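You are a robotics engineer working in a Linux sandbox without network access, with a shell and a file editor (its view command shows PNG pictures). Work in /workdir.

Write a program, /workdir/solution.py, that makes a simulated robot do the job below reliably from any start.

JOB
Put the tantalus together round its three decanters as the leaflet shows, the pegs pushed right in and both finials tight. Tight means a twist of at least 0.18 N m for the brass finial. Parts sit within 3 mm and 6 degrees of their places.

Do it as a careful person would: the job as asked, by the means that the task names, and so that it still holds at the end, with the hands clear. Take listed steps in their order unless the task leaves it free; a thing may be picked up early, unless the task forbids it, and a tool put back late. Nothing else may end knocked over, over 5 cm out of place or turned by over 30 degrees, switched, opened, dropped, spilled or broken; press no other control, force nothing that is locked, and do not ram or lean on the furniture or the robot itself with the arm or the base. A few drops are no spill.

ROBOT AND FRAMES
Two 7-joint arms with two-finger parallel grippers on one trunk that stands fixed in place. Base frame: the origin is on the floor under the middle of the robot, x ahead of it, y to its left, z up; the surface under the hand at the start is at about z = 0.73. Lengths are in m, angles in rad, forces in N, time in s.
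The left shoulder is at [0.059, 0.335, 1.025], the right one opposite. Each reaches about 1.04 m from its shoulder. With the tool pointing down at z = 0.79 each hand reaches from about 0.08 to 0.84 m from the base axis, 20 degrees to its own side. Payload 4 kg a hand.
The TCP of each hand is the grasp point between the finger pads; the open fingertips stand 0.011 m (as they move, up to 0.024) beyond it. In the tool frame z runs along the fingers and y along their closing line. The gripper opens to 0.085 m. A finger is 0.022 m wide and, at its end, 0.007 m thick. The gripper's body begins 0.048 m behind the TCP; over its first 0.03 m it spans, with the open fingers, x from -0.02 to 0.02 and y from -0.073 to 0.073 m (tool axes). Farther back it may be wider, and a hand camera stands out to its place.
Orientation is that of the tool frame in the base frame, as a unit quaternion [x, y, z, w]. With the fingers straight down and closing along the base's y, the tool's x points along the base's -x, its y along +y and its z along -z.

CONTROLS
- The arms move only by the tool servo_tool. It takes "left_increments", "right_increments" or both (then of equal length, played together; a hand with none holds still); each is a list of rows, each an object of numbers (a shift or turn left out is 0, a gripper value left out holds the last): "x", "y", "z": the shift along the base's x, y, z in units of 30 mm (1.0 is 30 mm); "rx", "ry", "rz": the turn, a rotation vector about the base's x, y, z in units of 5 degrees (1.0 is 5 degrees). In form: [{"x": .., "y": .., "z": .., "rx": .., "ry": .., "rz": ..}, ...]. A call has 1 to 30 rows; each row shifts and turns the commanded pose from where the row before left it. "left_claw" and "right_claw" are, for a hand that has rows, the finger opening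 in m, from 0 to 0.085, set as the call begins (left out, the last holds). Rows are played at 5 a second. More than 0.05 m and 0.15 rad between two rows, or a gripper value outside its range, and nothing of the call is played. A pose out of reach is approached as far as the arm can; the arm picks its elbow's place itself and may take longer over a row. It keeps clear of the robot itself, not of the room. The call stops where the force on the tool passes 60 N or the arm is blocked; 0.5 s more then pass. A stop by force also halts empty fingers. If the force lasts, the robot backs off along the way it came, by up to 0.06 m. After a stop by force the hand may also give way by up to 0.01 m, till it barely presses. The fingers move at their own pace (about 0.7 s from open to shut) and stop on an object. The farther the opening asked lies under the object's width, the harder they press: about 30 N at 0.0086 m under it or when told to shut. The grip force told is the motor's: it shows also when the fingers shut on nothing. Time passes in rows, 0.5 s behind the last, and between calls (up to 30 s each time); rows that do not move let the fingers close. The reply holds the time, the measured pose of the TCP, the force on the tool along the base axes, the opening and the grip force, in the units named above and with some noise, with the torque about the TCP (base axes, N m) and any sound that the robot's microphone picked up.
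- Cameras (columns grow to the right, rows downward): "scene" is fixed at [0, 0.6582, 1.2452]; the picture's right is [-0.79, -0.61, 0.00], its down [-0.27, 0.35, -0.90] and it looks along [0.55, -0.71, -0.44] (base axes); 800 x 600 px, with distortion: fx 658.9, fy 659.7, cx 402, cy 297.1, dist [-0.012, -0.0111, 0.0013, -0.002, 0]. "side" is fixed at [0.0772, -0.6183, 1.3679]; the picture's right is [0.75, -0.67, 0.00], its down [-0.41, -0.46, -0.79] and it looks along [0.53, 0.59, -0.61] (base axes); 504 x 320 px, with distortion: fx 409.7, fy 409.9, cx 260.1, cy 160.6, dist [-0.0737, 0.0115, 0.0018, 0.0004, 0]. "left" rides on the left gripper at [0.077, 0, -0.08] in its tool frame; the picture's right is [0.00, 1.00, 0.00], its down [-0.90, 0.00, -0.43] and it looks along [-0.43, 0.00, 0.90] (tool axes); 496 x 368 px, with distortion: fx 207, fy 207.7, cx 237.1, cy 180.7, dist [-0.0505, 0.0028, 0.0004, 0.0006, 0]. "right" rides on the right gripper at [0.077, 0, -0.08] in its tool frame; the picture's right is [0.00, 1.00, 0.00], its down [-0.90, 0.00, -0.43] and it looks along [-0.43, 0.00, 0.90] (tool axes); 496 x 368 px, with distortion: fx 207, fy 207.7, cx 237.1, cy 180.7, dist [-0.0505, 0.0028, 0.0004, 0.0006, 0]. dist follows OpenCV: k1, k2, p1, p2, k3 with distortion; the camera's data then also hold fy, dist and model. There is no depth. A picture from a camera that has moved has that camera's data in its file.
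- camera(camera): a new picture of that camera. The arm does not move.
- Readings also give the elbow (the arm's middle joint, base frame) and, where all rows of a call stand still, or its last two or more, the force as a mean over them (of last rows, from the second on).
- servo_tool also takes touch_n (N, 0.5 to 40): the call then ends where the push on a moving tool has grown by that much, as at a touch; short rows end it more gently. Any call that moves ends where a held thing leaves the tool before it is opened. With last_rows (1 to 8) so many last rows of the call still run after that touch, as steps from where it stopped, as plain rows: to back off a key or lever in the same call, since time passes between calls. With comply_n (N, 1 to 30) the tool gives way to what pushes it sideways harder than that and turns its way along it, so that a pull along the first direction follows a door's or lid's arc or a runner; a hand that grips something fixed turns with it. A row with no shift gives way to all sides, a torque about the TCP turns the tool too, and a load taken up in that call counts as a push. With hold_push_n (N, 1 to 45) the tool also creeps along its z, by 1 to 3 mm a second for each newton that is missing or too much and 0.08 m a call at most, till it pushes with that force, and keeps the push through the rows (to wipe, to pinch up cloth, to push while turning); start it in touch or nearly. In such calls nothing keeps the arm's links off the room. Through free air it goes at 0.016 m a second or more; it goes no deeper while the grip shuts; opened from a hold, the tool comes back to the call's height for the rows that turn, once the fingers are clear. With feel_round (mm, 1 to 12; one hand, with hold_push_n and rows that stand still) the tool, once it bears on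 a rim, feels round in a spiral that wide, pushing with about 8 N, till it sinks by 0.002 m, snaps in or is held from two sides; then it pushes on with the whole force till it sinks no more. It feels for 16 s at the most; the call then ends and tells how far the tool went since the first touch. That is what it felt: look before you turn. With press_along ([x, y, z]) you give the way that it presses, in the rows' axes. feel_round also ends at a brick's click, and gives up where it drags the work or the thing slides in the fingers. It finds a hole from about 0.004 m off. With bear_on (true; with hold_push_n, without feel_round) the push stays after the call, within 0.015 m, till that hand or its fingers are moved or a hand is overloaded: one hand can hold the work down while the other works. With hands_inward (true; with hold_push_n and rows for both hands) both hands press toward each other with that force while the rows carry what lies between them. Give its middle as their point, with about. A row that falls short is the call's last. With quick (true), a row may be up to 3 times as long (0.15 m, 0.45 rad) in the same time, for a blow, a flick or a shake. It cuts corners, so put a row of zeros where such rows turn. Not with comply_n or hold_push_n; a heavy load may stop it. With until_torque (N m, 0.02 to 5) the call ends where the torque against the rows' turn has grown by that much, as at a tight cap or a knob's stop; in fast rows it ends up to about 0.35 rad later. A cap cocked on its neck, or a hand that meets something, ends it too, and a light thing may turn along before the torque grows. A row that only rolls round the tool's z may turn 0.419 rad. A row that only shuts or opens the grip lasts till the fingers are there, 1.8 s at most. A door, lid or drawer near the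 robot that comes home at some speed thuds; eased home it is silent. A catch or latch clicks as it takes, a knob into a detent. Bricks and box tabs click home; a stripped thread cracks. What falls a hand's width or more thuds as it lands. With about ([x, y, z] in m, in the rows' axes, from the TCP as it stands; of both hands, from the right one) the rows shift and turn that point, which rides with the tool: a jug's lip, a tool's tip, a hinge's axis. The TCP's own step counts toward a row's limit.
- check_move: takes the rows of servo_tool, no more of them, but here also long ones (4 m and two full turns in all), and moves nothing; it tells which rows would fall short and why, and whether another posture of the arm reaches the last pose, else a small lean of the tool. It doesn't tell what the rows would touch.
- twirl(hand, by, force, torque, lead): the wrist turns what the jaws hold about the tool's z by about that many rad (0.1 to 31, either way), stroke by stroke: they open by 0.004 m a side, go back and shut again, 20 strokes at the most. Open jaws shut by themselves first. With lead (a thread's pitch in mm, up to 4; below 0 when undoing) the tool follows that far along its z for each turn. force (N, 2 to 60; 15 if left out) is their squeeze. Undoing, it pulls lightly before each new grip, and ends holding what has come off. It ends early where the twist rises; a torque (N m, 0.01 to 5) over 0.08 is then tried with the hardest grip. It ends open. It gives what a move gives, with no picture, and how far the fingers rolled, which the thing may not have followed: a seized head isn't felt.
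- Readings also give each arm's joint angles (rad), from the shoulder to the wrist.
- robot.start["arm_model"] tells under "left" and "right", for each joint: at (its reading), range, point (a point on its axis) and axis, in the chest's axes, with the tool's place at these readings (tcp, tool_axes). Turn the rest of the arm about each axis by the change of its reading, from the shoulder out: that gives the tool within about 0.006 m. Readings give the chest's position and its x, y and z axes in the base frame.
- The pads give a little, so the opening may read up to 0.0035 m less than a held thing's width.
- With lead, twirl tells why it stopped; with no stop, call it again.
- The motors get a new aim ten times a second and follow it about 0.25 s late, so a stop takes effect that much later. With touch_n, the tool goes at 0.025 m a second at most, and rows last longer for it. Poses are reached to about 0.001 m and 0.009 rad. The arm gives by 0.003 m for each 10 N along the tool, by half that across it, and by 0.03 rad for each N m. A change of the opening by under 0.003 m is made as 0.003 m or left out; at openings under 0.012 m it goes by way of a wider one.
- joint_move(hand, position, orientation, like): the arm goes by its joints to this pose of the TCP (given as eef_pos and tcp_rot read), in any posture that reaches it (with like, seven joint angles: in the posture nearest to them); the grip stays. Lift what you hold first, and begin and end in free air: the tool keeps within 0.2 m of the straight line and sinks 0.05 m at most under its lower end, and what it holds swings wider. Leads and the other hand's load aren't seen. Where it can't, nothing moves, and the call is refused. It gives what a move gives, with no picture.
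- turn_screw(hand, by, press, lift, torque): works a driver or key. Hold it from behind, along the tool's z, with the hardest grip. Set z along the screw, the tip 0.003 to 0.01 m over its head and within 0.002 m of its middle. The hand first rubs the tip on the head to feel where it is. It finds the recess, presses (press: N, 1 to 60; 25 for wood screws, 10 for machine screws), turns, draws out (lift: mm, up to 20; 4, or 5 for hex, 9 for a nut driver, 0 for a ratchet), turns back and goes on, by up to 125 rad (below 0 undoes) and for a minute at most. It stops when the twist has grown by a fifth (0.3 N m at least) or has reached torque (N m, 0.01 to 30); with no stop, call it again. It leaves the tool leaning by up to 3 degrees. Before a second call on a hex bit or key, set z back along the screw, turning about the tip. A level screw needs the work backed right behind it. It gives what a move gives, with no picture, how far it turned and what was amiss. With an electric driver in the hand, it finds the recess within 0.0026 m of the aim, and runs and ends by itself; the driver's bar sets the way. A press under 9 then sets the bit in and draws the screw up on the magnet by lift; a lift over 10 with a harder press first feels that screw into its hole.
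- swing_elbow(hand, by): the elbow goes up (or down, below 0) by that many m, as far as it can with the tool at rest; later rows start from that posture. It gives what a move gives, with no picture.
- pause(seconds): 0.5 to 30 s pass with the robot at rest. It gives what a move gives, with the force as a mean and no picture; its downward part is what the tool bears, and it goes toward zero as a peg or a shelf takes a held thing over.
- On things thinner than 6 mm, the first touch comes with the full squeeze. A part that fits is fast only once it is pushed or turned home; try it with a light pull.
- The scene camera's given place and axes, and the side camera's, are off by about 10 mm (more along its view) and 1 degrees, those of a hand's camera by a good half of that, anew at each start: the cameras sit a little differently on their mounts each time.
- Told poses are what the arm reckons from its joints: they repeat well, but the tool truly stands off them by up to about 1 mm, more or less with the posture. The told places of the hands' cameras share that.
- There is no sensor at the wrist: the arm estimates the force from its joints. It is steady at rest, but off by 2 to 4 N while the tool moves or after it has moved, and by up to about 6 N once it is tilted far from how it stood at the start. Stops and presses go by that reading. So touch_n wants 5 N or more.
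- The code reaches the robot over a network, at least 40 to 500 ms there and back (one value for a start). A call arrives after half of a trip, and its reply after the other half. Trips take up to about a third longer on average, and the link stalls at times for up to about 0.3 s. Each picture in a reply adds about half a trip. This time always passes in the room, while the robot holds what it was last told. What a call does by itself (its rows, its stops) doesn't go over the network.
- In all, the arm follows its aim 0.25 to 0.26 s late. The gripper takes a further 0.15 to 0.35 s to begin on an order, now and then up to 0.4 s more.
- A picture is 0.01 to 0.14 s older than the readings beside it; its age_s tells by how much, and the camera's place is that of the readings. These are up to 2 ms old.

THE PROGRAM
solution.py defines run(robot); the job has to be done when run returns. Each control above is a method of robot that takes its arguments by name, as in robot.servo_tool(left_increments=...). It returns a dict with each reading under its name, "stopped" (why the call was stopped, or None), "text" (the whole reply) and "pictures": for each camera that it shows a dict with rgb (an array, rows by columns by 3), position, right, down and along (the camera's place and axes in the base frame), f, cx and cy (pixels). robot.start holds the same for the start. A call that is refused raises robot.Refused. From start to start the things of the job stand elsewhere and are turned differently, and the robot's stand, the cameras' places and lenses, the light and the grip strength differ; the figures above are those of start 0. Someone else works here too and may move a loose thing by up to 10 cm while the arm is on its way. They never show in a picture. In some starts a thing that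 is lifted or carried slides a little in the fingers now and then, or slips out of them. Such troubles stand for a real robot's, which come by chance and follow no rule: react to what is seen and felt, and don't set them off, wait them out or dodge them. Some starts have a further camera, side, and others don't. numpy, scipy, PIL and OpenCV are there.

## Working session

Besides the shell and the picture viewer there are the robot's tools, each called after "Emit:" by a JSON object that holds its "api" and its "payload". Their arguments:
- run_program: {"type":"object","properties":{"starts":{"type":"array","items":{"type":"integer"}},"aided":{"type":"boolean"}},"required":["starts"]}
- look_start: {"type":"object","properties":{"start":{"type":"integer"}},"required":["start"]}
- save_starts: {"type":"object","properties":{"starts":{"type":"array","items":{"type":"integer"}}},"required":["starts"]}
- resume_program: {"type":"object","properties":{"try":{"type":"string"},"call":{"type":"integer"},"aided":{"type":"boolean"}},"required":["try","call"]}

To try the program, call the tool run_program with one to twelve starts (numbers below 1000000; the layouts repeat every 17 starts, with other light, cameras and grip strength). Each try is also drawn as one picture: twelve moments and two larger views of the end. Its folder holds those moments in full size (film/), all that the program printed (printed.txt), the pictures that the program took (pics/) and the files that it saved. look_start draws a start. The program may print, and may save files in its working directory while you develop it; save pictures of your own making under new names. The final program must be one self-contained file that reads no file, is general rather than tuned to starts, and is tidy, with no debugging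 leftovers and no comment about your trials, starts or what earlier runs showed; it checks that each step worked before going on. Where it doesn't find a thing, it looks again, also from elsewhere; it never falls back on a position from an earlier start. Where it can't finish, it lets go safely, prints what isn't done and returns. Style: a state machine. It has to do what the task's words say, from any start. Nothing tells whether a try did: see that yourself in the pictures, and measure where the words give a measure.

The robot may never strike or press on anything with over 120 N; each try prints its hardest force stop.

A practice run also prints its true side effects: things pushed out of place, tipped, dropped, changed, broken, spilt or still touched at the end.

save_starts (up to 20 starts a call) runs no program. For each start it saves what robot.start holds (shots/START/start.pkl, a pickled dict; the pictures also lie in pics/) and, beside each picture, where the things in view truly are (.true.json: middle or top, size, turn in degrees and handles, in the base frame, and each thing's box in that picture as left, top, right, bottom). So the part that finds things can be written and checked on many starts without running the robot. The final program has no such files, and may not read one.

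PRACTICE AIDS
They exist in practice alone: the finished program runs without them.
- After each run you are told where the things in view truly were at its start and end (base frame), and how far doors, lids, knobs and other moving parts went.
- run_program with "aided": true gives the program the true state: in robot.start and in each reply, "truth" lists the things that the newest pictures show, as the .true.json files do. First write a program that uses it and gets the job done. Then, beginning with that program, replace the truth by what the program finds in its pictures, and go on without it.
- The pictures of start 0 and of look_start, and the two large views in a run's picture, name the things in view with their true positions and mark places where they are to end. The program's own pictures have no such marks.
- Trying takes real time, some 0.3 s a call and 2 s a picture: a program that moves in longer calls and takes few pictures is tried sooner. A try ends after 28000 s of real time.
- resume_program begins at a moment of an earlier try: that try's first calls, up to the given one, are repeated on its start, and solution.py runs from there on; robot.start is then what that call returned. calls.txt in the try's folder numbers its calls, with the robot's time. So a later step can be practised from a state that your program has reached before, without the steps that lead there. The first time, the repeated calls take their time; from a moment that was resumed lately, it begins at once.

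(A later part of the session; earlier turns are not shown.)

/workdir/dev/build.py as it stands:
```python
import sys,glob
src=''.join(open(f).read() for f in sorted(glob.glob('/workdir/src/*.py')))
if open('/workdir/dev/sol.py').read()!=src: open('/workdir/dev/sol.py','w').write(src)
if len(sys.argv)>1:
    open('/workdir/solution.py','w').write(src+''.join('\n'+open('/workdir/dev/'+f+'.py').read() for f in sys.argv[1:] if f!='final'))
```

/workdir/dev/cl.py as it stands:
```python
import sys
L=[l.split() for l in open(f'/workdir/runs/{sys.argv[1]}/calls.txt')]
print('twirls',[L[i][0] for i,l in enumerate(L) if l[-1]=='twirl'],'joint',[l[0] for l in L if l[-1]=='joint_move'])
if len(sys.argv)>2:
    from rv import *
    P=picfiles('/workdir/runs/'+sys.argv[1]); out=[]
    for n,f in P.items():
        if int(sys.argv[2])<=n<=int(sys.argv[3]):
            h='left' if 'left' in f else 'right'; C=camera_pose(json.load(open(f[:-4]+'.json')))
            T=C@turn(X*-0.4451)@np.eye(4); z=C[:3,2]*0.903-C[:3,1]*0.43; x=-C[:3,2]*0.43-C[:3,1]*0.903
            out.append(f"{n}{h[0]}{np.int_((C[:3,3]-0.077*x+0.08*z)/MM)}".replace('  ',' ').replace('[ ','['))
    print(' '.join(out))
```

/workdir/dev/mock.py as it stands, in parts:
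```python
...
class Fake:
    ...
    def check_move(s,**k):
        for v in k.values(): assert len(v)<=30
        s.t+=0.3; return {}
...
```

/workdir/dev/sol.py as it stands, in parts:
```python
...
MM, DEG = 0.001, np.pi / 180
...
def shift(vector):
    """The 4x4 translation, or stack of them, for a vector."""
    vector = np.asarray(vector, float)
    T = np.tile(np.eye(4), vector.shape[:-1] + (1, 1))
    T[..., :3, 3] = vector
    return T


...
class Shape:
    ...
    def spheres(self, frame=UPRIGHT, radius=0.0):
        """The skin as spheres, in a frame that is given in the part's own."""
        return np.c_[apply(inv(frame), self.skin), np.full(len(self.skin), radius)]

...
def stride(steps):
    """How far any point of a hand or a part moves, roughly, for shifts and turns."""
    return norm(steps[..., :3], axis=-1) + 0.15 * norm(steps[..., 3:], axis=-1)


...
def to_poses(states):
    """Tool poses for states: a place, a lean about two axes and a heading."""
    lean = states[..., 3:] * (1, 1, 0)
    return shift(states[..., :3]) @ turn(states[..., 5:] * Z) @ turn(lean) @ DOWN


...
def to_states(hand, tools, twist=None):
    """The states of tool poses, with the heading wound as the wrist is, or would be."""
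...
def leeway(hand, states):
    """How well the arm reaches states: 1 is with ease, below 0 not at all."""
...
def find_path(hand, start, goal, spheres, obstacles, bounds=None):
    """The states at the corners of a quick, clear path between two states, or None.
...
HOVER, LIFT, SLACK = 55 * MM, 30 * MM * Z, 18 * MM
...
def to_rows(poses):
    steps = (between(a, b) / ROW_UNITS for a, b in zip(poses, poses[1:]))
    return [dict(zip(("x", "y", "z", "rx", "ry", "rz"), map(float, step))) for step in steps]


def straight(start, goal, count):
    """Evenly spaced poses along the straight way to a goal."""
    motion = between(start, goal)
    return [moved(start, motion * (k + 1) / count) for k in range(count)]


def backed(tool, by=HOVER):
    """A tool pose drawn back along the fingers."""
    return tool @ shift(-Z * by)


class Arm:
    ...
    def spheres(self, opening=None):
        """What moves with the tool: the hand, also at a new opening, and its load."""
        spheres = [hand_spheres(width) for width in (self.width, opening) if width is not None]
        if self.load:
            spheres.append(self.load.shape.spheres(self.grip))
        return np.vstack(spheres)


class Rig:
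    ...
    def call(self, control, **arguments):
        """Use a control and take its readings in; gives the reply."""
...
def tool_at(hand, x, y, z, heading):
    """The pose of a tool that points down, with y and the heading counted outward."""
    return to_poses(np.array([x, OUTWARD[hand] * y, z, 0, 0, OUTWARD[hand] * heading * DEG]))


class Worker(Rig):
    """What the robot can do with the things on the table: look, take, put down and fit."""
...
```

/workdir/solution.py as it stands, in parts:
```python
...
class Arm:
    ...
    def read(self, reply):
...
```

```bash
cd /workdir && cat src/b_vision.py
```

```text
# ---------------------------------------------------------------- pictures

def camera_pose(picture):
    pose = shift(picture["position"])
    axes = np.c_[picture["right"], picture["down"], picture["along"]]
    pose[:3, :3] = Rotation.from_matrix(axes).as_matrix()
    return pose


COLOURS = ("wood", "brass", "red", "green", "blue", "paper", "seam", "table")
LINEAR = np.linspace(0, 1, 256, dtype=np.float32) ** 2.2


def ramp(x, off, on):
    return np.clip((x - off) / (on - off), 0, 1)


def colour_maps(light, clipped):
    """How much each pixel looks like each of COLOURS, given its light relative to the table's.

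    clipped tells which channels are overexposed. A seam is an edge between two faces of pale
    wood. The last map tells how far a pixel can be trusted: not where it is black or glaring.
    """
    light = np.moveaxis(cv2.GaussianBlur(light, (0, 0), 0.7), -1, 0)
    r, g, b = np.log(light + 0.012)
    level, red, blue = (r + g + b) / 3, r - g, b - g
    warm, yellow = red + 0.1 * level.clip(max=0), 0.17 * level.clip(max=0) - blue
    table = (ramp(np.where(clipped[..., 0], warm, abs(warm)), 0.25, 0.15)
             * ramp(np.where(clipped[..., 1], yellow, abs(yellow)), 0.4, 0.25))
    trust = ramp(level, -4, -3.3) * ramp(level, 1, 0.6).clip(0.2)
    dark_brass = ramp(np.log((light[1] + 0.002) / (light[2] + 0.002)), 1.5, 1.9)
    slope = np.hypot(*np.gradient(level))
    maps = [ramp(warm, 0.15, 0.3) * ramp(red, 1.25, 1) * ramp(blue, -1.3, -1) * ramp(blue, 0.3, 0.1),
            ramp(yellow - 0.6 * red.clip(0), 0.15, 0.45).clip(dark_brass) * ramp(red, -0.35, -0.15),
            ramp(red, 0.95, 1.3) * ramp(blue, 0.55, 0.35),
            ramp(red, -0.35, -0.7) * ramp(blue, -0.15, -0.45),
            ramp(blue, 0.45, 0.85) * ramp(level, -0.6, -1) * ramp(red, 0.4, 0.2),
            ramp(blue, 0.2, 0.4) * ramp(level, -1.6, -1.1) * ramp(red, 0, -0.15),
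            ramp(slope, 0.04, 0.2) * cv2.erode(table * ramp(level, -2.6, -2), np.ones((5, 5)))]
    return np.dstack([*(trust * maps), table * ramp(level, -1.4, -0.9), trust])


class View:
    """A picture of a hand camera, with the tool's pose, opening and load at that moment."""

    def __init__(self, picture, mount, tool, width, load=None):
        self.told, self.mount, self.tool, self.width = camera_pose(picture), mount, tool, width
        self.held = {load: copy.copy(load)}
        self.focal = np.array([picture["f"], picture.get("fy", picture["f"])])
        self.centre = np.array([picture["cx"], picture["cy"]])
        self.dist = picture.get("dist", (0,) * 5)
        self.rgb = np.ascontiguousarray(picture["rgb"], np.uint8)
        self.open = self.past_the_hand(width)
        self.colours = None

    def sort_colours(self, table_light):
        maps = colour_maps(self.light / table_light, cv2.blur(self.rgb, (3, 3)) > 240)
        self.colours = (255 * maps * self.open[..., None]).astype(np.uint8)

    @property
    def light(self):
        return cv2.LUT(self.rgb, LINEAR)

    @property
    def pose(self):
        return self.told @ self.mount

    def project(self, points):
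        """Pixel places of points in the base frame; what is not ahead lands far outside."""
        pose = self.pose
        local = (points - pose[:3, 3]) @ pose[:3, :3]
        depth = np.maximum(local[..., 2], 1e-3)
        x, y = local[..., 0] / depth, local[..., 1] / depth
        rr = np.minimum(x * x + y * y, 4)
        k1, k2, p1, p2, k3 = self.dist
        gain = 1 + rr * (k1 + rr * (k2 + rr * k3))
        pixels = np.stack([x * gain + 2 * p1 * x * y + p2 * (rr + 2 * x * x),
                           y * gain + 2 * p2 * x * y + p1 * (rr + 2 * y * y)], -1)
        return np.where(local[..., 2:] > 0.02, pixels * self.focal + self.centre, -1e4)

    def past_the_hand(self, width):
        """The mask of the pixels that the hand's own fingers leave free."""
        mask = np.zeros(self.rgb.shape[:2], np.uint8)
        mask[4:-4, 4:-4] = 1
        spheres = hand_spheres(width)
        spheres = spheres[(spheres[:, 2] > -0.09) & (np.abs(spheres[:, 0]) < 0.02)]
        centres = apply(self.tool, spheres[:, :3])
        depths = (centres - self.pose[:3, 3]) @ self.pose[:3, 2]
        for pixel, radius in zip(self.project(centres), spheres[:, 3] / depths * self.focal[0]):
            if np.abs(pixel).max() < 2000:
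                cv2.circle(mask, tuple(np.round(pixel).astype(int)), int(radius * 1.1 + 2.5), 0, -1)
        return mask

    @staticmethod
    def sample(image, pixels, how=cv2.INTER_LINEAR):
        """The image's values at pixel places (n, m, 2), zero outside it."""
        return cv2.remap(image, pixels.astype(np.float32), None, how)

    def shows(self, points, pixels, others=(), slack=1.5 * MM):
        """Which points are in the picture, neither behind the hand nor behind another part."""
        seen = self.sample(self.open, pixels[None], cv2.INTER_NEAREST)[0] > 0
        eye = self.pose[:3, 3]
        sight = unit(points - eye)
        for part in (self.held.get(other, other) for other in others):
            if (norm(np.cross(sight, part.centre - eye), axis=1)[seen] < norm(part.shape.half)).any():
                seen &= ~hidden(points, eye, part.shape.solids, part.pose, slack)
        return seen


def hidden(points, eye, solids, pose, slack):
    """Which points lie behind solids at a pose, these taken to be larger by a slack."""
    eye = apply(inv(pose), eye)
    rays = apply(inv(pose), points)[:, None] - eye + 1e-9
    half = solids[:, 3:6] + slack
    half[:, :2] -= 0.15 * solids[:, 6:]
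    ends = [(solids[:, :3] + side * np.maximum(half, 0) - eye) / rays for side in (-1, 1)]
    enter, leave = np.minimum(*ends).max(-1), np.maximum(*ends).min(-1)
    before = 1 - (3 * MM + 2 * max(slack, 0)) / norm(rays, axis=-1)
    return ((enter < leave) & (leave > 0) & (enter < before)).any(1)


class Trace:
    """The visible edge samples of a shape in a view, and the picture's contrast across them."""

    STEP = 0.5

    def __init__(self, view, shape, pose, others, reach):
        eye = view.pose[:3, 3]
        edges = carried(pose, shape.edges(apply(inv(pose), eye)[0]))
        back = unit(eye - edges[:, :3])
        one, two = (back * edges[:, 6:9]).sum(1), (back * edges[:, 9:12]).sum(1)
        keep = (np.maximum(one, two) > 0.15) & (np.minimum(abs(one), abs(two)) > 0.08)
        keep &= view.shows(edges[:, :3], view.project(edges[:, :3]), others)
        keep &= ~hidden(edges[:, :3], eye, shape.solids[:len(shape.blocks)], pose, -0.7 * MM)
        edges, self.outline = edges[keep], (one * two < 0)[keep]
        self.local = apply(inv(pose), edges[:, :3])
        self.pixels = view.project(edges[:, :3])
        along = unit(view.project(edges[:, :3] + 1e-4 * edges[:, 3:6]) - self.pixels)
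        self.normal = along[:, ::-1] * (-1, 1)
        outward = view.project(edges[:, :3] + 1e-4 * (edges[:, 6:9] + edges[:, 9:12])) - self.pixels
        self.normal *= np.where((outward * self.normal).sum(1) < 0, -1, 1)[:, None]
        self.offsets = np.arange(-reach - 1, reach + 1.01, self.STEP)
        self.contrast = np.zeros((len(edges), len(self.offsets)))
        if len(edges):
            steps = np.arange(-reach - 2, reach + 2.01, self.STEP)
            across = self.pixels[:, None] + steps[:, None] * self.normal[:, None]
            image = view.light
            light = sum(view.sample(image, across + k * along[:, None], cv2.INTER_CUBIC)
                        for k in (-1, 0, 1)).clip(0) / 3
            self.rise = norm(light[:, 4:] - light[:, :-4], axis=2)
            level = (light[:, 4:] + light[:, :-4]).mean(2) / 2
            self.contrast = self.rise / (level + 0.004) ** 0.75

    def best_slide(self, reach):
        """The shift in the picture that lays the most samples on edges."""
        slides = grid(*[np.arange(-reach, reach + 0.1)] * 2)
        slides = slides[norm(slides, axis=1) <= reach]
        columns = np.round((slides @ self.normal.T - self.offsets[0]) / self.STEP).astype(int)
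        found = np.sqrt(np.minimum(self.contrast, 1))[np.arange(len(self.normal)), columns].mean(1)
        return slides[np.argmax(found * (1 - 0.1 * (norm(slides, axis=1) / reach) ** 2))]

    def match(self, spread, slide=(0, 0)):
        """For each sample the offset to the likeliest edge near it, and that edge's weight."""
        rise = self.rise
        peak = np.zeros(rise.shape, bool)
        peak[:, 1:-1] = (rise[:, 1:-1] >= rise[:, :-2]) & (rise[:, 1:-1] > rise[:, 2:])
        away = self.offsets - (self.normal @ slide)[:, None]
        merit = peak * np.minimum(self.contrast, 0.6) * np.exp(-0.5 * (away / spread) ** 2)
        rows, k = np.arange(len(rise)), merit.argmax(1).clip(1, rise.shape[1] - 2)
        a, b, c = rise[rows, k - 1], rise[rows, k], rise[rows, k + 1]
        offset = self.offsets[k] + self.STEP * 0.5 * (a - c) / np.minimum(a - 2 * b + c, -1e-9)
        weight = np.clip((self.contrast[rows, k] - 0.06) / 0.25, 0, 1) * (merit[rows, k] > 0.01)
        return np.where(weight > 0, offset, 0), weight


def doubt(sizes, axes=UPRIGHT):
    """How firmly a pose is known, from its likely errors (mm, degrees) along some axes."""
    both = np.kron(np.eye(2), axes[:3, :3])
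    return both @ np.diag(1 / (np.array(sizes) * np.repeat((MM, DEG), 3)) ** 2) @ both.T


LEVEL, PROPPED = doubt((15, 15, 0.3, 0.15, 0.15, 8)), doubt((6, 6, 4, 8, 8, 8))
STANDING, MOUNTED = doubt((2, 2, 0.2, 0.15, 0.15, 1)), doubt((5, 5, 7, 0.6, 0.6, 0.6))
HELD, HELD_WOOD = (0.4, 0.3, 0.4, 0.4, 0.5, 0.4), (0.6, 0.4, 0.6, 0.6, 2, 0.6)


def fit_edges(views, shape, pose, firmness, others, reach, mounts=()):
    """Lay a shape on the edges in the views, up to reach pixels from where a pose puts it.

    The camera mounts that are listed are corrected along the way. Gives the pose and the
    share of the shape's edges that were found.
    """
    back = shift(-shape.middle)
    now = first = pose @ inv(back)
    size, swell = 7 + 6 * len(mounts), 0.0
    spreads = [s for s in (2.5, 2.0, 1.5, 1.2, 1.0) if s <= reach]
    for spread in spreads:
        sliding = spread == spreads[0] and reach > 3
        matches = []
        for view in views:
            trace = Trace(view, shape, now @ back, others, reach + 3 if sliding else 5)
            if len(trace.local) >= 6:
                offset, weight = trace.match(spread, trace.best_slide(reach) if sliding else (0, 0))
                matches.append((view, trace, trace.pixels + offset[:, None] * trace.normal, weight))
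        for again in range(3):
            H, g = np.zeros((size, size)), np.zeros(size)
            hits = samples = 0
            for view, trace, target, weight in matches:
                P = apply(now @ back, trace.local)
                pixels = view.project(P + np.r_[np.zeros((1, 3)), 1e-5 * np.eye(3)][:, None])
                across = ((pixels - target) * trace.normal).sum(-1)
                error, slope = across[0] + swell * trace.outline, (across[1:] - across[0]).T / 1e-5
                J = np.zeros((len(P), size))
                J[:, :7] = np.c_[slope, np.cross(P - now[:3, 3], slope), trace.outline]
                for k, mount in enumerate(mounts):
                    if mount is view.mount:
                        lever, axes = np.cross(P - view.pose[:3, 3], slope), view.told[:3, :3]
                        J[:, 7 + 6 * k:13 + 6 * k] = -np.c_[slope @ axes, lever @ axes]
                scale = reach if sliding and not again else 0.45 * spread
                trust = weight / (1 + (error / scale) ** 2) / (0.15 + 0.01 * len(P))
                H += J.T @ (J * trust[:, None])
                g += J.T @ (trust * error)
                hits += ((weight > 0.2) & (abs(error) < 0.8)).sum()
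                samples += len(P)
            prior = block_diag(firmness, 1 / 0.4 ** 2, *(MOUNTED for _ in mounts))
            strayed = np.hstack([between(first, now), swell, *(between(UPRIGHT, m) for m in mounts)])
            step = -np.linalg.solve(H + prior, g + prior @ strayed)
            now, swell = moved(now, step[:6]), swell + step[6]
            for mount, motion in zip(mounts, step[7:].reshape(-1, 6)):
                mount[:] = moved(mount, motion)
    return now @ back, hits / max(samples, 1)


def fit_mouth(views, pose, others):
    """Shift a standing decanter so that the even, dark ring of its mouth matches the views.

    Gives the pose and how well it matches, up to 1.
    """
    moves = grid(*[np.arange(-4.5, 4.6, 0.25) * MM] * 2, [0])
    radii = np.array([9.7, 11.6, 13.2, 15.1]) * MM
    rings, scores = hoops(pose, [NECK_TOP] * 4, radii, 32).reshape(4, 32, 3), []
    for view in views:
        seen = view.shows(rings[1], view.project(rings[1]), others)
        if seen.sum() >= 10:
            light = np.log(view.light + 0.01)
            shades = [view.sample(light, view.project(ring[seen] + moves[:, None])) for ring in rings]
            unlike = norm(shades - np.median(shades[1], axis=1)[:, None], axis=-1).clip(max=0.5)
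            scores.append((1, -1, -1, 1) @ unlike.mean(-1))
    if not scores:
        return pose, 0
    score = np.mean(scores, axis=0) - 0.04 * (norm(moves, axis=1) / (4 * MM)) ** 2
    return shift(moves[score.argmax()]) @ pose, score.max()


def fit_tip(view, pose):
    """Swing a peg that is held by its head so that it ends where its bright shaft does in a view.

    Gives the pose and how well it matches, up to 1.
    """
    head, across = apply(pose, Z * PEG_HEAD / 2)[0], view.tool[:3, 1]
    pitches, sides = np.arange(20, -16, -0.25) * DEG, np.arange(-9.5, 9.6, 0.5)
    axes = (turn(np.outer(pitches, across)) @ pose)[:, None, :3, 2]
    shafts = (PEG_LENGTH - PEG_HEAD / 2) * axes + np.outer(sides * MM, across)
    light = view.sample(view.light, view.project(head + shafts)) + 0.0015
    middle, beside = np.log(cv2.blur(light, (9, 1)))[:, 11:-11], np.log(cv2.blur(light, (3, 1)))
    red, green, blue = np.moveaxis([middle - beside[:, 1:-21], middle - beside[:, 21:-1]], -1, 0)
    stripe = np.tanh(4 * np.maximum(green - 0.2 * red - 0.6 * blue, -0.3 * blue - 0.35).min(0).clip(0))
    ends = cv2.filter2D(stripe, -1, np.repeat((0.05, -0.05), 20)[:, None])[20:-20] - 0.01 * sides[11:-11] ** 2
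    row, column = np.unravel_index(ends.argmax(), ends.shape)
    swing = np.cross(pose[:3, 2], unit(shafts[row + 13, column + 11]))
    return shift(head) @ turn(swing) @ shift(-head) @ pose, ends.max()
```

```bash
cd /workdir && python3 dev/build.py final && python3 dev/unused.py; cp solution.py backup/solution_039_final.py && rm -rf backup/src_039 && cp -r src backup/src_039 && diff solution.py backup/solution_038_final.py | head -30; python3 -c "import ast;ast.parse(open('solution.py').read())"; grep -n "open(\|truth\|pickle" solution.py; df -h /workdir | tail -1
```

```text
once: []
attrs set()
116 18 95 2527
1583,1584c1583,1584
<         touched = (self.slide(arm, goal, 4 * MM, touch_n=7)
<                    or self.slide(arm, shift(-6 * MM * Z) @ goal, 2 * MM, touch_n=7))
---
>         bears = (self.slide(arm, goal, 4 * MM, touch_n=7)
>                  or self.slide(arm, shift(-6 * MM * Z) @ goal, 2 * MM, touch_n=7))
1586,1589c1586,1588
<         force = arm.force[2] - free
<         if force > 5:
<             self.slide(arm, shift(Z * GIVE_ALONG * (force - 3)) @ arm.pose)
<         return touched or force > 5
---
>         if arm.force[2] - free > 5:
>             self.slide(arm, shift(Z * GIVE_ALONG * (arm.force[2] - free - 3)) @ arm.pose)
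>         return bears
1856d1854
<             part.tried[leg.hand, leg.hold] += 4
/dev/vda        252G  7.5G   74G  10% /
```

Emit:
{"api": "run_program", "payload": {"starts": [126,127,128,129,130,131,132,133,134]}}

```text
start 126: the program ran to its end; ended at 2493 s after 1233 calls; force stops 0; side effects: none; picture: runs/039_start126/film.png
truly, at the start (base frame, m): tantalus plinth middle [0.555, -0.056, 0.747], turned -94.0 degrees; green decanter middle [0.751, 0.206, 0.797], turned 124.0 degrees; green stopper middle [0.368, 0.274, 0.756], turned 73.0 degrees; red decanter middle [0.505, 0.198, 0.797], turned 118.0 degrees; red stopper middle [0.363, 0.183, 0.756], turned 148.0 degrees; blue decanter middle [0.626, 0.182, 0.797], turned 88.0 degrees; blue stopper middle [0.439, 0.28, 0.756], turned -56.0 degrees; locking bar middle [0.701, -0.029, 0.759], turned -101.0 degrees; end post middle [0.592, -0.263, 0.753], turned 88.0 degrees; brass peg middle [0.435, -0.032, 0.746], turned 90.0 degrees; end post middle [0.566, -0.371, 0.753], turned 65.0 degrees; brass peg middle [0.435, -0.088, 0.746], turned 90.0 degrees; brass finial middle [0.418, -0.154, 0.743], turned 12.0 degrees; brass finial middle [0.431, -0.325, 0.743], turned 161.0 degrees; tantalus leaflet middle [0.897, -0.063, 0.863], turned -89.0 degrees
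truly, at the end (base frame, m): tantalus plinth middle [0.539, -0.077, 0.747], turned -89.0 degrees; green decanter middle [0.537, -0.004, 0.817], turned 125.0 degrees; green stopper middle [0.537, -0.005, 0.893], turned 73.0 degrees; red decanter middle [0.539, -0.076, 0.817], turned 121.0 degrees; red stopper middle [0.538, -0.076, 0.893], turned 152.0 degrees; blue decanter middle [0.541, -0.148, 0.817], turned 88.0 degrees; blue stopper middle [0.541, -0.148, 0.893], turned -60.0 degrees; locking bar middle [0.54, -0.076, 0.952], turned -89.0 degrees; end post middle [0.537, 0.051, 0.842], turned 90.0 degrees; brass peg middle [0.517, 0.051, 0.749], turned 91.0 degrees; end post middle [0.541, -0.205, 0.842], turned 90.0 degrees; brass peg middle [0.521, -0.205, 0.749], turned 90.0 degrees; brass finial middle [0.537, 0.051, 0.95], turned -7.0 degrees; brass finial middle [0.541, -0.205, 0.95], turned 140.0 degrees; top end middle [0.553, 0.715, 0.752], turned -90.0 degrees
make_room: the bar slipped out of the fingers
pegs: the peg is not seen in its place
The tantalus is together.

start 127: the program ran to its end; ended at 1990 s after 1092 calls; force stops 0; side effects: none; picture: runs/039_start127/film.png
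truly, at the start (base frame, m): tantalus plinth middle [0.633, -0.053, 0.747], turned -98.0 degrees; green decanter middle [0.848, 0.17, 0.797], turned 15.0 degrees; green stopper middle [0.426, -0.015, 0.751], turned -157.0 degrees; red decanter middle [0.548, 0.199, 0.797], turned 9.0 degrees; red stopper middle [0.528, 0.075, 0.756], turned -139.0 degrees; blue decanter middle [0.661, 0.205, 0.797], turned -169.0 degrees; blue stopper middle [0.402, 0.128, 0.756], turned -55.0 degrees; locking bar middle [0.745, -0.07, 0.759], turned -87.0 degrees; end post middle [0.665, -0.261, 0.753], turned 85.0 degrees; brass peg middle [0.485, -0.032, 0.746], turned 91.0 degrees; end post middle [0.598, -0.39, 0.753], turned 99.0 degrees; brass peg middle [0.485, -0.088, 0.746], turned 90.0 degrees; brass finial middle [0.466, -0.178, 0.743], turned 79.0 degrees; brass finial middle [0.49, -0.319, 0.743], turned -171.0 degrees
truly, at the end (base frame, m): tantalus plinth middle [0.58, -0.095, 0.747], turned -91.0 degrees; green decanter middle [0.579, -0.022, 0.817], turned 14.0 degrees; green stopper middle [0.579, -0.021, 0.893], turned -115.0 degrees; red decanter middle [0.579, -0.095, 0.817], turned -6.0 degrees; red stopper middle [0.579, -0.094, 0.893], turned -139.0 degrees; blue decanter middle [0.578, -0.167, 0.817], turned -169.0 degrees; blue stopper middle [0.578, -0.167, 0.893], turned -100.0 degrees; locking bar middle [0.58, -0.096, 0.952], turned 89.0 degrees; end post middle [0.581, 0.033, 0.842], turned 89.0 degrees; brass peg middle [0.561, 0.033, 0.749], turned 89.0 degrees; end post middle [0.578, -0.223, 0.842], turned 88.0 degrees; brass peg middle [0.558, -0.222, 0.749], turned 88.0 degrees; brass finial middle [0.581, 0.033, 0.95], turned 95.0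 degrees; brass finial middle [0.578, -0.223, 0.95], turned 172.0 degrees; top end middle [0.603, 0.715, 0.752], turned -90.0 degrees
The tantalus is together.

start 128: the program ran to its end; ended at 2028 s after 1073 calls; force stops 0; side effects: none; picture: runs/039_start128/film.png
truly, at the start (base frame, m): tantalus plinth middle [0.538, -0.01, 0.747], turned -90.0 degrees; green decanter middle [0.714, 0.243, 0.797], turned -171.0 degrees; green stopper middle [0.416, 0.09, 0.756], turned 40.0 degrees; red decanter middle [0.59, 0.303, 0.797], turned -100.0 degrees; red stopper middle [0.443, 0.173, 0.756], turned -148.0 degrees; blue decanter middle [0.561, 0.212, 0.797], turned 22.0 degrees; blue stopper middle [0.441, 0.263, 0.756], turned -29.0 degrees; locking bar middle [0.65, -0.002, 0.759], turned -89.0 degrees; end post middle [0.531, -0.211, 0.753], turned 90.0 degrees; brass peg middle [0.385, 0.018, 0.746], turned 90.0 degrees; end post middle [0.551, -0.306, 0.753], turned 76.0 degrees; brass peg middle [0.385, -0.038, 0.746], turned 90.0 degrees; brass finial middle [0.355, -0.118, 0.743], turned 67.0 degrees; brass finial middle [0.412, -0.327, 0.743], turned 119.0 degrees; tantalus leaflet middle [0.836, -0.049, 0.863], turned -81.0 degrees
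truly, at the end (base frame, m): tantalus plinth middle [0.558, 0.014, 0.747], turned -91.0 degrees; green decanter middle [0.56, 0.086, 0.817], turned -171.0 degrees; green stopper middle [0.56, 0.086, 0.893], turned 40.0 degrees; red decanter middle [0.559, 0.014, 0.817], turned -100.0 degrees; red stopper middle [0.559, 0.014, 0.893], turned -147.0 degrees; blue decanter middle [0.558, -0.057, 0.817], turned 22.0 degrees; blue stopper middle [0.558, -0.057, 0.893], turned -29.0 degrees; locking bar middle [0.559, 0.015, 0.952], turned -91.0 degrees; end post middle [0.561, 0.142, 0.842], turned 88.0 degrees; brass peg middle [0.541, 0.143, 0.749], turned 88.0 degrees; end post middle [0.556, -0.114, 0.842], turned 88.0 degrees; brass peg middle [0.536, -0.113, 0.749], turned 88.0 degrees; brass finial middle [0.561, 0.142, 0.95], turned 47.0 degrees; brass finial middle [0.556, -0.114, 0.95], turned 98.0 degrees; top end middle [0.503, 0.765, 0.752], turned -90.0 degrees
The tantalus is together.

start 129: the program ran to its end; ended at 2140 s after 1051 calls; force stops 0; side effects: none; picture: runs/039_start129/film.png
truly, at the start (base frame, m): tantalus plinth middle [0.62, -0.023, 0.747], turned -100.0 degrees; green decanter middle [0.793, 0.283, 0.797], turned 56.0 degrees; green stopper middle [0.481, -0.133, 0.756], turned -41.0 degrees; red decanter middle [0.562, 0.214, 0.797], turned 9.0 degrees; red stopper middle [0.453, 0.082, 0.756], turned 63.0 degrees; blue decanter middle [0.655, 0.281, 0.797], turned 61.0 degrees; blue stopper middle [0.559, 0.298, 0.756], turned -27.0 degrees; locking bar middle [0.759, 0.06, 0.759], turned -89.0 degrees; end post middle [0.657, -0.233, 0.753], turned 94.0 degrees; brass peg middle [0.485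, 0.018, 0.746], turned 90.0 degrees; end post middle [0.713, -0.333, 0.753], turned 70.0 degrees; brass peg middle [0.485, -0.038, 0.746], turned 90.0 degrees; brass finial middle [0.468, -0.249, 0.743], turned 136.0 degrees; brass finial middle [0.479, -0.372, 0.743], turned -41.0 degrees
truly, at the end (base frame, m): tantalus plinth middle [0.586, -0.05, 0.747], turned -91.0 degrees; green decanter middle [0.589, 0.022, 0.817], turned 55.0 degrees; green stopper middle [0.589, 0.022, 0.893], turned -51.0 degrees; red decanter middle [0.585, -0.05, 0.817], turned 8.0 degrees; red stopper middle [0.585, -0.05, 0.893], turned 61.0 degrees; blue decanter middle [0.586, -0.122, 0.817], turned 60.0 degrees; blue stopper middle [0.586, -0.122, 0.893], turned -11.0 degrees; locking bar middle [0.587, -0.049, 0.952], turned -91.0 degrees; end post middle [0.589, 0.078, 0.842], turned 88.0 degrees; brass peg middle [0.569, 0.079, 0.749], turned 88.0 degrees; end post middle [0.583, -0.178, 0.842], turned 88.0 degrees; brass peg middle [0.563, -0.177, 0.749], turned 88.0 degrees; brass finial middle [0.589, 0.078, 0.95], turned 115.0 degrees; brass finial middle [0.583, -0.178, 0.95], turned -62.0 degrees
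The tantalus is together.

start 130: the program ran to its end; ended at 2324 s after 1076 calls; force stops 0; side effects: none; picture: runs/039_start130/film.png
truly, at the start (base frame, m): tantalus plinth middle [0.636, -0.066, 0.747], turned -95.0 degrees; green decanter middle [0.802, 0.151, 0.797], turned 108.0 degrees; green stopper middle [0.764, 0.253, 0.756], turned 169.0 degrees; red decanter middle [0.587, 0.178, 0.797], turned 83.0 degrees; red stopper middle [0.467, -0.163, 0.756], turned 118.0 degrees; blue decanter middle [0.682, 0.153, 0.797], turned -54.0 degrees; blue stopper middle [0.539, 0.256, 0.756], turned -82.0 degrees; locking bar middle [0.762, -0.063, 0.759], turned -93.0 degrees; end post middle [0.641, -0.279, 0.753], turned 87.0 degrees; brass peg middle [0.485, -0.032, 0.746], turned 90.0 degrees; end post middle [0.654, -0.371, 0.753], turned 66.0 degrees; brass peg middle [0.485, -0.088, 0.746], turned 90.0 degrees; brass finial middle [0.465, -0.236, 0.743], turned 37.0 degrees; brass finial middle [0.509, -0.381, 0.743], turned -65.0 degrees
truly, at the end (base frame, m): tantalus plinth middle [0.599, -0.093, 0.747], turned -90.0 degrees; green decanter middle [0.599, -0.02, 0.817], turned 122.0 degrees; green stopper middle [0.599, -0.02, 0.893], turned 155.0 degrees; red decanter middle [0.599, -0.094, 0.817], turned 83.0 degrees; red stopper middle [0.599, -0.094, 0.893], turned 119.0 degrees; blue decanter middle [0.6, -0.165, 0.817], turned -49.0 degrees; blue stopper middle [0.6, -0.165, 0.893], turned -53.0 degrees; locking bar middle [0.599, -0.092, 0.952], turned -89.0 degrees; end post middle [0.599, 0.035, 0.842], turned 89.0 degrees; brass peg middle [0.579, 0.035, 0.749], turned 90.0 degrees; end post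 middle [0.599, -0.22, 0.842], turned 90.0 degrees; brass peg middle [0.58, -0.22, 0.749], turned 90.0 degrees; brass finial middle [0.599, 0.035, 0.95], turned 20.0 degrees; brass finial middle [0.599, -0.22, 0.95], turned -80.0 degrees; top end middle [0.603, 0.715, 0.752], turned -90.0 degrees
decanters: the left wrist has folded over on the way
The tantalus is together.

start 131: the program ran to its end; ended at 1940 s after 1087 calls; force stops 0; side effects: none; picture: runs/039_start131/film.png
truly, at the start (base frame, m): tantalus plinth middle [0.493, -0.076, 0.747], turned -86.0 degrees; green decanter middle [0.636, 0.141, 0.797], turned -142.0 degrees; green stopper middle [0.299, -0.232, 0.756], turned -119.0 degrees; red decanter middle [0.401, 0.139, 0.797], turned 143.0 degrees; red stopper middle [0.394, 0.0, 0.756], turned -23.0 degrees; blue decanter middle [0.49, 0.169, 0.797], turned 94.0 degrees; blue stopper middle [0.269, 0.053, 0.756], turned -100.0 degrees; locking bar middle [0.593, -0.11, 0.759], turned -90.0 degrees; end post middle [0.495, -0.328, 0.753], turned 100.0 degrees; brass peg middle [0.335, -0.082, 0.746], turned 90.0 degrees; end post middle [0.492, -0.423, 0.753], turned 72.0 degrees; brass peg middle [0.335, -0.138, 0.746], turned 90.0 degrees; brass finial middle [0.365, -0.213, 0.743], turned 98.0 degrees; brass finial middle [0.303, -0.455, 0.743], turned 99.0 degrees; tantalus leaflet middle [0.769, -0.169, 0.863], turned -80.0 degrees
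truly, at the end (base frame, m): tantalus plinth middle [0.502, -0.08, 0.747], turned -94.0 degrees; green decanter middle [0.505, -0.009, 0.817], turned -146.0 degrees; green stopper middle [0.505, -0.009, 0.893], turned -123.0 degrees; red decanter middle [0.502, -0.081, 0.817], turned 139.0 degrees; red stopper middle [0.502, -0.081, 0.893], turned -25.0 degrees; blue decanter middle [0.496, -0.152, 0.817], turned 91.0 degrees; blue stopper middle [0.496, -0.152, 0.893], turned -30.0 degrees; locking bar middle [0.502, -0.081, 0.952], turned -94.0 degrees; end post middle [0.493, -0.208, 0.842], turned 85.0 degrees; brass peg middle [0.49, 0.049, 0.749], turned 86.0 degrees; end post middle [0.51, 0.047, 0.842], turned 85.0 degrees; brass peg middle [0.473, -0.207, 0.749], turned 85.0 degrees; brass finial middle [0.51, 0.047, 0.95], turned 74.0 degrees; brass finial middle [0.493, -0.208, 0.95], turned 76.0 degrees; top end middle [0.453, 0.665, 0.752], turned -90.0 degrees
The tantalus is together.

start 132: the program ran to its end; ended at 3025 s after 1672 calls; force stops 0; side effects: none; picture: runs/039_start132/film.png
truly, at the start (base frame, m): tantalus plinth middle [0.623, 0.055, 0.747], turned -88.0 degrees; green decanter middle [0.754, 0.239, 0.797], turned -171.0 degrees; green stopper middle [0.528, -0.063, 0.756], turned 129.0 degrees; red decanter middle [0.548, 0.285, 0.797], turned 86.0 degrees; red stopper middle [0.552, 0.371, 0.756], turned 119.0 degrees; blue decanter middle [0.652, 0.321, 0.797], turned -42.0 degrees; blue stopper middle [0.524, 0.141, 0.756], turned 97.0 degrees; locking bar middle [0.765, 0.042, 0.759], turned -91.0 degrees; end post middle [0.711, -0.155, 0.753], turned 78.0 degrees; brass peg middle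 [0.485, 0.068, 0.746], turned 90.0 degrees; end post middle [0.625, -0.269, 0.753], turned 86.0 degrees; brass peg middle [0.485, 0.012, 0.746], turned 90.0 degrees; brass finial middle [0.56, -0.191, 0.743], turned 83.0 degrees; brass finial middle [0.432, -0.139, 0.743], turned 135.0 degrees
truly, at the end (base frame, m): tantalus plinth middle [0.591, 0.014, 0.747], turned -88.0 degrees; green decanter middle [0.589, 0.086, 0.817], turned -152.0 degrees; green stopper middle [0.589, 0.086, 0.893], turned -119.0 degrees; red decanter middle [0.591, 0.014, 0.817], turned 87.0 degrees; red stopper middle [0.591, 0.014, 0.893], turned 117.0 degrees; blue decanter middle [0.594, -0.057, 0.817], turned -41.0 degrees; blue stopper middle [0.594, -0.057, 0.893], turned 99.0 degrees; locking bar middle [0.592, 0.015, 0.952], turned 92.0 degrees; end post middle [0.587, 0.142, 0.842], turned 91.0 degrees; brass peg middle [0.575, -0.114, 0.749], turned -88.0 degrees; end post middle [0.595, -0.113, 0.842], turned 92.0 degrees; brass peg middle [0.568, 0.142, 0.749], turned 91.0 degrees; brass finial middle [0.587, 0.142, 0.95], turned 66.0 degrees; brass finial middle [0.595, -0.113, 0.95], turned 122.0 degrees
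pegs: the other hand does not get behind the plinth
move_plinth: the plinth is not where it was
pegs: the other hand does not get behind the plinth
pegs: the peg slipped out of the fingers
decanters: there is no clear path for the left hand
bar: the bar does not go in
The tantalus is together.

start 133: the program ran to its end; ended at 543 s after 757 calls; force stops 0; side effects: none; picture: runs/039_start133/film.png
truly, at the start (base frame, m): tantalus plinth middle [0.568, 0.032, 0.747], turned -90.0 degrees; green decanter middle [0.656, 0.328, 0.797], turned 51.0 degrees; green stopper middle [0.422, 0.109, 0.756], turned 30.0 degrees; red decanter middle [0.474, 0.252, 0.797], turned -118.0 degrees; red stopper middle [0.44, 0.177, 0.756], turned -4.0 degrees; blue decanter middle [0.529, 0.354, 0.797], turned -37.0 degrees; blue stopper middle [0.554, 0.267, 0.756], turned -116.0 degrees; locking bar middle [0.663, 0.102, 0.759], turned 94.0 degrees; end post middle [0.529, -0.163, 0.753], turned 95.0 degrees; brass peg middle [0.385, 0.068, 0.746], turned 90.0 degrees; end post middle [0.617, -0.245, 0.753], turned 100.0 degrees; brass peg middle [0.385, 0.012, 0.746], turned 90.0 degrees; brass finial middle [0.391, -0.08, 0.743], turned 101.0 degrees; brass finial middle [0.433, -0.243, 0.743], turned 109.0 degrees
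truly, at the end (base frame, m): tantalus plinth middle [0.568, 0.033, 0.747], turned -91.0 degrees; green decanter middle [0.656, 0.328, 0.797], turned 51.0 degrees; green stopper middle [0.422, 0.109, 0.756], turned 30.0 degrees; red decanter middle [0.474, 0.252, 0.797], turned -118.0 degrees; red stopper middle [0.44, 0.177, 0.756], turned -4.0 degrees; blue decanter middle [0.529, 0.354, 0.797], turned -37.0 degrees; blue stopper middle [0.554, 0.267, 0.756], turned -116.0 degrees; locking bar middle [0.445, -0.435, 0.759], turned -60.0 degrees; end post middle [0.57, 0.161, 0.842], turned 89.0 degrees; brass peg middle [0.385, 0.068, 0.746], turned 90.0 degrees; end post middle [0.567, -0.096, 0.842], turned 89.0 degrees; brass peg middle [0.385, 0.012, 0.746], turned 90.0 degrees; brass finial middle [0.391, -0.08, 0.743], turned 101.0 degrees; brass finial middle [0.433, -0.243, 0.743], turned 109.0 degrees; tantalus leaflet middle [0.848, -0.044, 0.863], turned -93.0 degrees
move_plinth: there is no clear path for the right hand
recover: there is no clear path for the right hand
recover: there is no clear path for the right hand
recover: there is no clear path for the right hand
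recover: there is no clear path for the right hand
recover: there is no clear path for the right hand
recover: there is no clear path for the right hand
recover: there is no clear path for the right hand
recover: there is no clear path for the right hand
recover: there is no clear path for the right hand
recover: there is no clear path for the right hand
recover: there is no clear path for the right hand
recover: there is no clear path for the right hand
giving up: there is no clear path for the right hand
Not done: 2 of the pegs, 3 of the decanters, 3 of the stoppers, 1 of the bar, 2 of the finials

start 134: the program ran to its end; ended at 2610 s after 1233 calls; force stops 0; side effects: none; picture: runs/039_start134/film.png
truly, at the start (base frame, m): tantalus plinth middle [0.597, -0.144, 0.747], turned -92.0 degrees; green decanter middle [0.782, 0.098, 0.797], turned -168.0 degrees; green stopper middle [0.613, 0.087, 0.756], turned 59.0 degrees; red decanter middle [0.493, 0.061, 0.797], turned 91.0 degrees; red stopper middle [0.469, 0.158, 0.756], turned 43.0 degrees; blue decanter middle [0.691, 0.122, 0.797], turned 114.0 degrees; blue stopper middle [0.572, 0.15, 0.756], turned 78.0 degrees; locking bar middle [0.713, -0.175, 0.759], turned -91.0 degrees; end post middle [0.578, -0.377, 0.753], turned 81.0 degrees; brass peg middle [0.435, -0.132, 0.746], turned 90.0 degrees; end post middle [0.677, -0.483, 0.753], turned 114.0 degrees; brass peg middle [0.435, -0.188, 0.746], turned 90.0 degrees; brass finial middle [0.413, -0.249, 0.743], turned 71.0 degrees; brass finial middle [0.485, -0.275, 0.743], turned 16.0 degrees
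truly, at the end (base frame, m): tantalus plinth middle [0.592, -0.147, 0.747], turned -104.0 degrees; green decanter middle [0.609, -0.077, 0.817], turned -120.0 degrees; green stopper middle [0.609, -0.077, 0.893], turned 68.0 degrees; red decanter middle [0.592, -0.148, 0.817], turned 91.0 degrees; red stopper middle [0.592, -0.148, 0.893], turned 42.0 degrees; blue decanter middle [0.575, -0.217, 0.817], turned 113.0 degrees; blue stopper middle [0.575, -0.217, 0.893], turned 81.0 degrees; locking bar middle [0.592, -0.148, 0.952], turned -104.0 degrees; end post middle [0.623, -0.023, 0.842], turned 75.0 degrees; brass peg middle [0.602, -0.018, 0.749], turned 75.0 degrees; end post middle [0.561, -0.271, 0.842], turned 75.0 degrees; brass peg middle [0.542, -0.266, 0.749], turned 75.0 degrees; brass finial middle [0.561, -0.271, 0.95], turned 57.0 degrees; brass finial middle [0.623, -0.023, 0.95], turned 7.0 degrees; top end middle [0.553, 0.615, 0.752], turned -90.0 degrees
pegs: the finial is not where it was
The tantalus is together.
```

```bash
cd /workdir; python3 dev/cl.py 039_start133; awk '{print $1,$2,$4}' runs/039_start133/calls.txt | awk '{if($3!=p){printf "\n%s %s %s",$1,$2,$3} else printf "+"; p=$3}' | tail -90 | paste -sd'|' | cut -c1-3000; ls runs/039_start133/pics | tail -4; ls runs/039_start133/film
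```

```text
twirls [] joint []
510 467.0 servo_tool|511 467.1 check_move++++|516 468.4 servo_tool|517 468.6 check_move++++|522 469.9 servo_tool|523 470.0 check_move|524 471.7 servo_tool+|526 473.6 check_move++++|531 474.9 servo_tool|532 475.1 check_move++++|537 476.4 servo_tool|538 476.5 check_move++++|543 477.9 servo_tool|544 478.0 check_move++++|549 479.3 servo_tool|550 479.4 check_move++++|555 480.8 servo_tool|556 480.9 check_move++++|561 482.3 servo_tool|562 482.4 check_move|563 484.0 servo_tool+|565 485.7 check_move++++|570 487.1 servo_tool|571 487.2 check_move++++|576 488.5 servo_tool|577 488.7 check_move++++|582 490.0 servo_tool|583 490.1 check_move++++|588 491.4 servo_tool|589 491.6 check_move++++|594 492.9 servo_tool|595 493.1 check_move++++|600 494.4 servo_tool|601 494.5 check_move|602 496.1 servo_tool+|604 497.9 check_move++++|609 499.2 servo_tool|610 499.3 check_move++++|615 500.7 servo_tool|616 500.8 check_move++++|621 502.2 servo_tool|622 502.3 check_move++++|627 503.6 servo_tool|628 503.8 check_move++++|633 505.1 servo_tool|634 505.2 check_move++++|639 506.5 servo_tool|640 506.6 check_move|641 508.3 servo_tool+|643 510.0 check_move++++|648 511.4 servo_tool|649 511.5 check_move++++|654 512.8 servo_tool|655 513.0 check_move++++|660 514.3 servo_tool|661 514.4 check_move++++|666 515.8 servo_tool|667 515.9 check_move++++|672 517.2 servo_tool|673 517.3 check_move++++|678 518.7 servo_tool|679 518.8 check_move|680 520.4 servo_tool+|682 522.2 check_move++++|687 523.5 servo_tool|688 523.6 check_move++++|693 525.0 servo_tool|694 525.1 check_move++++|699 526.5 servo_tool|700 526.6 check_move++++|705 528.0 servo_tool|706 528.1 check_move++++|711 529.4 servo_tool|712 529.6 check_move++++|717 530.9 servo_tool|718 531.0 check_move|719 532.6 servo_tool+|721 534.4 check_move++++|726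 535.7 servo_tool|727 535.9 check_move++++|732 537.2 servo_tool|733 537.3 check_move++++|738 538.6 servo_tool|739 538.8 check_move++++|744 540.1 servo_tool|745 540.2 check_move++++|750 541.6 servo_tool|751 541.7 check_move++++|756 543.0 servo_tool|757 543.1 check_move
241_right.json
241_right.png
244_right.json
244_right.png
00_0s.png
01_27s.png
02_45s.png
03_86s.png
04_141s.png
05_172s.png
06_216s.png
07_255s.png
08_319s.png
09_392s.png
10_461s.png
11_543s.png
```

View /workdir/runs/039_start133/film.png

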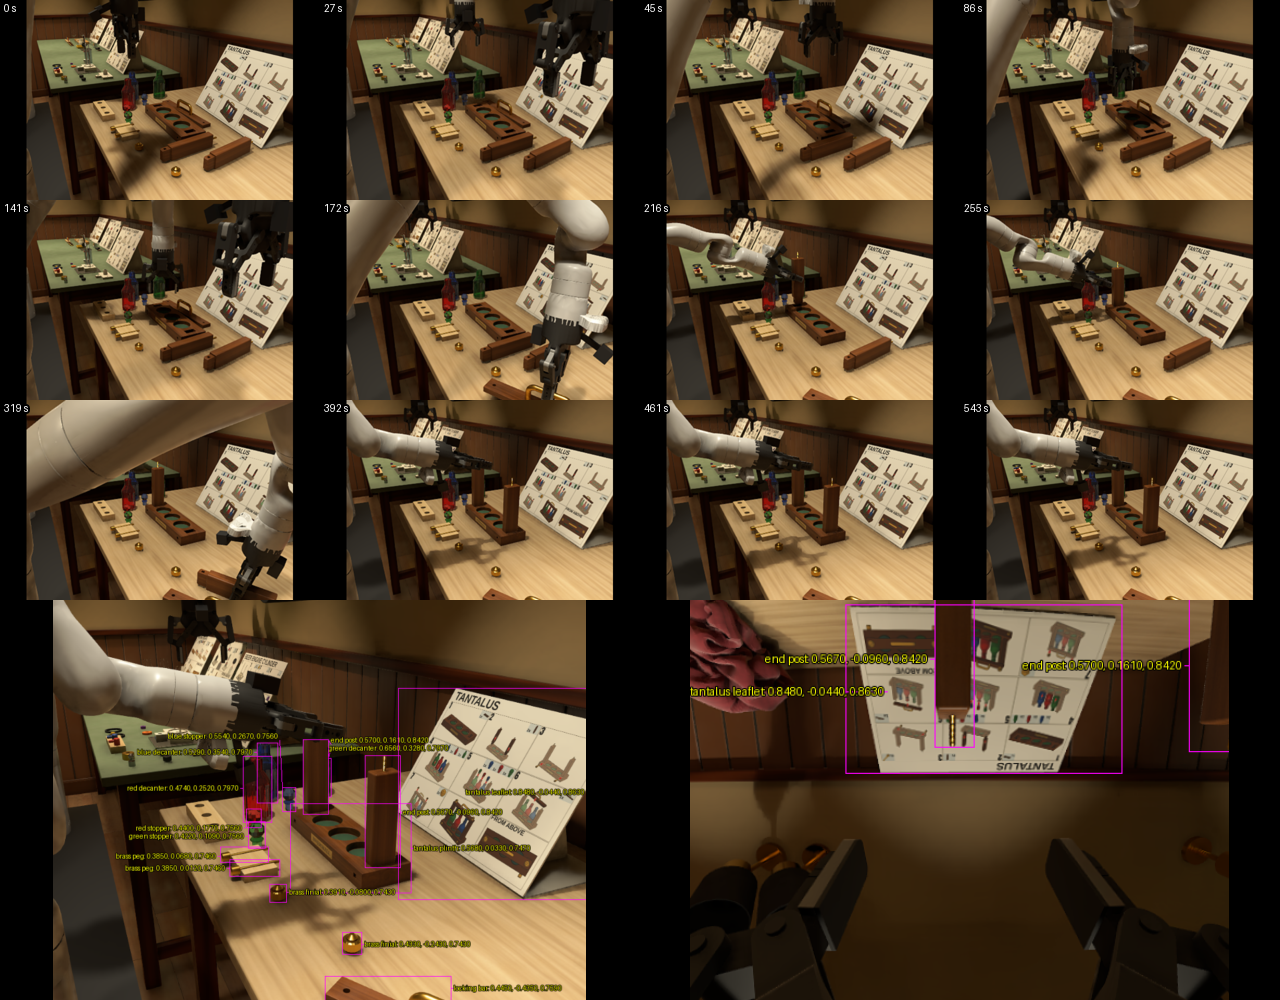

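```bash
cd /workdir && sed -n 225,335p runs/039_start133/calls.txt | awk '{if($4!=p){printf "\n%s %s %s",$1,$2,$4} else printf "+"; p=$4}' | paste -sd'|'; python3 dev/cl.py 039_start133 215 250; cat dev/build.py; cat > dev/diag133.py <<'E'


def run(robot):
    np.set_printoptions(suppress=True, precision=2, linewidth=200)
    w = Worker(robot); arm = w.arms['right']
    def show(tag, r):
        print(tag, np.round(arm.state / np.repeat((MM, DEG), 3)), r['right_joint angles'], r['right_elbow'], r.get('stopped'), 'tangled', arm.tangled, 'leeway', leeway('right', arm.state))
    show('start', robot.start)
    def checks():
        for goal in [tool_at('right', 0.43, 0.47, 1.05, 80)] + [tool_at('right', 0.42, 0.3, 1.1, h) for h in (180, 260)]:
            path = find_path('right', arm.state, to_states('right', goal), arm.spheres(), [])
            if path is None: print(' none'); continue
            lengths = stride(np.diff(path, axis=0)) + 1e-6
            counts = 1 + ((30 - len(lengths)) * lengths / lengths.sum()).astype(int)
            states = [np.linspace(a, b, n + 1)[1:] for a, b, n in zip(path, path[1:], counts)]
            r = robot.check_move(right_increments=to_rows([arm.pose, *to_poses(np.vstack(states))]))
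            print(' ', len(path), r['text'][:420].replace('\n', ' | '))
    checks()
    for k in range(4):
        goal = shift(LIFT) @ backed(arm.pose, 10 * MM)
        r = w.call('servo_tool', right_increments=to_rows([arm.pose, *straight(arm.pose, goal, 7)]), touch_n=10)
        show('up', r)
    print(r['text'][:900])
    checks()
E
cat dev/sol.py dev/diag133.py > solution.py
```

```text
|225 372.6 servo_tool|226 372.7 check_move++++|231 375.6 servo_tool|232 375.7 check_move++++|237 378.7 servo_tool|238 378.8 check_move++++|243 380.7 servo_tool|244 381.0 check_move++++|249 382.4 servo_tool|250 382.5 check_move|251 384.1 servo_tool+|253 386.1 check_move++++|258 387.4 servo_tool|259 387.6 check_move++++|264 388.9 servo_tool|265 389.0 check_move++++|270 390.4 servo_tool|271 390.5 check_move++++|276 391.9 servo_tool|277 392.0 check_move++++|282 393.4 servo_tool|283 393.6 check_move++++|288 394.9 servo_tool|289 395.1 check_move|290 396.7 servo_tool+|292 398.8 check_move++++|297 400.2 servo_tool|298 400.3 check_move++++|303 401.7 servo_tool|304 401.8 check_move++++|309 403.1 servo_tool|310 403.2 check_move++++|315 404.6 servo_tool|316 404.7 check_move++++|321 406.0 servo_tool|322 406.2 check_move++++|327 407.5 servo_tool|328 407.6 check_move|329 409.2 servo_tool+|331 411.2 check_move++++
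twirls [] joint []

import sys,glob
src=''.join(open(f).read() for f in sorted(glob.glob('/workdir/src/*.py')))
if open('/workdir/dev/sol.py').read()!=src: open('/workdir/dev/sol.py','w').write(src)
if len(sys.argv)>1:
    open('/workdir/solution.py','w').write(src+''.join('\n'+open('/workdir/dev/'+f+'.py').read() for f in sys.argv[1:] if f!='final'))
```

```bash
cd /workdir && sed -n 170,245p runs/039_start133/calls.txt | awk '{if($4!=p){printf "\n%s %s %s",$1,$2,$4} else printf "+"; p=$4}' | paste -sd'|'; python3 dev/cl.py 039_start133 160 250
```

```text
|170 294.5 servo_tool+++|174 299.7 camera|175 302.6 check_move+|177 309.4 servo_tool+|179 310.3 camera|180 311.7 servo_tool++++|185 318.7 camera|186 320.0 servo_tool+++++|192 330.1 swing_elbow|193 330.3 check_move|194 335.9 servo_tool|195 336.0 camera|196 337.5 servo_tool+++|200 341.3 camera|201 342.8 servo_tool++|204 345.4 camera|205 346.9 servo_tool++++|210 353.7 camera|211 356.0 servo_tool+|213 359.8 camera|214 365.0 check_move++++|219 368.6 servo_tool|220 368.8 check_move++++|225 372.6 servo_tool|226 372.7 check_move++++|231 375.6 servo_tool|232 375.7 check_move++++|237 378.7 servo_tool|238 378.8 check_move++++|243 380.7 servo_tool|244 381.0 check_move+
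twirls [] joint []
164r[521 -392 792] 174r[528 -404 816] 179r[529 -405 816] 185r[521 -391 762] 195r[558 -95 884] 200r[558 -95 884] 204r[555 -95 885] 210r[556 -95 845] 213r[503 -94 859]
```

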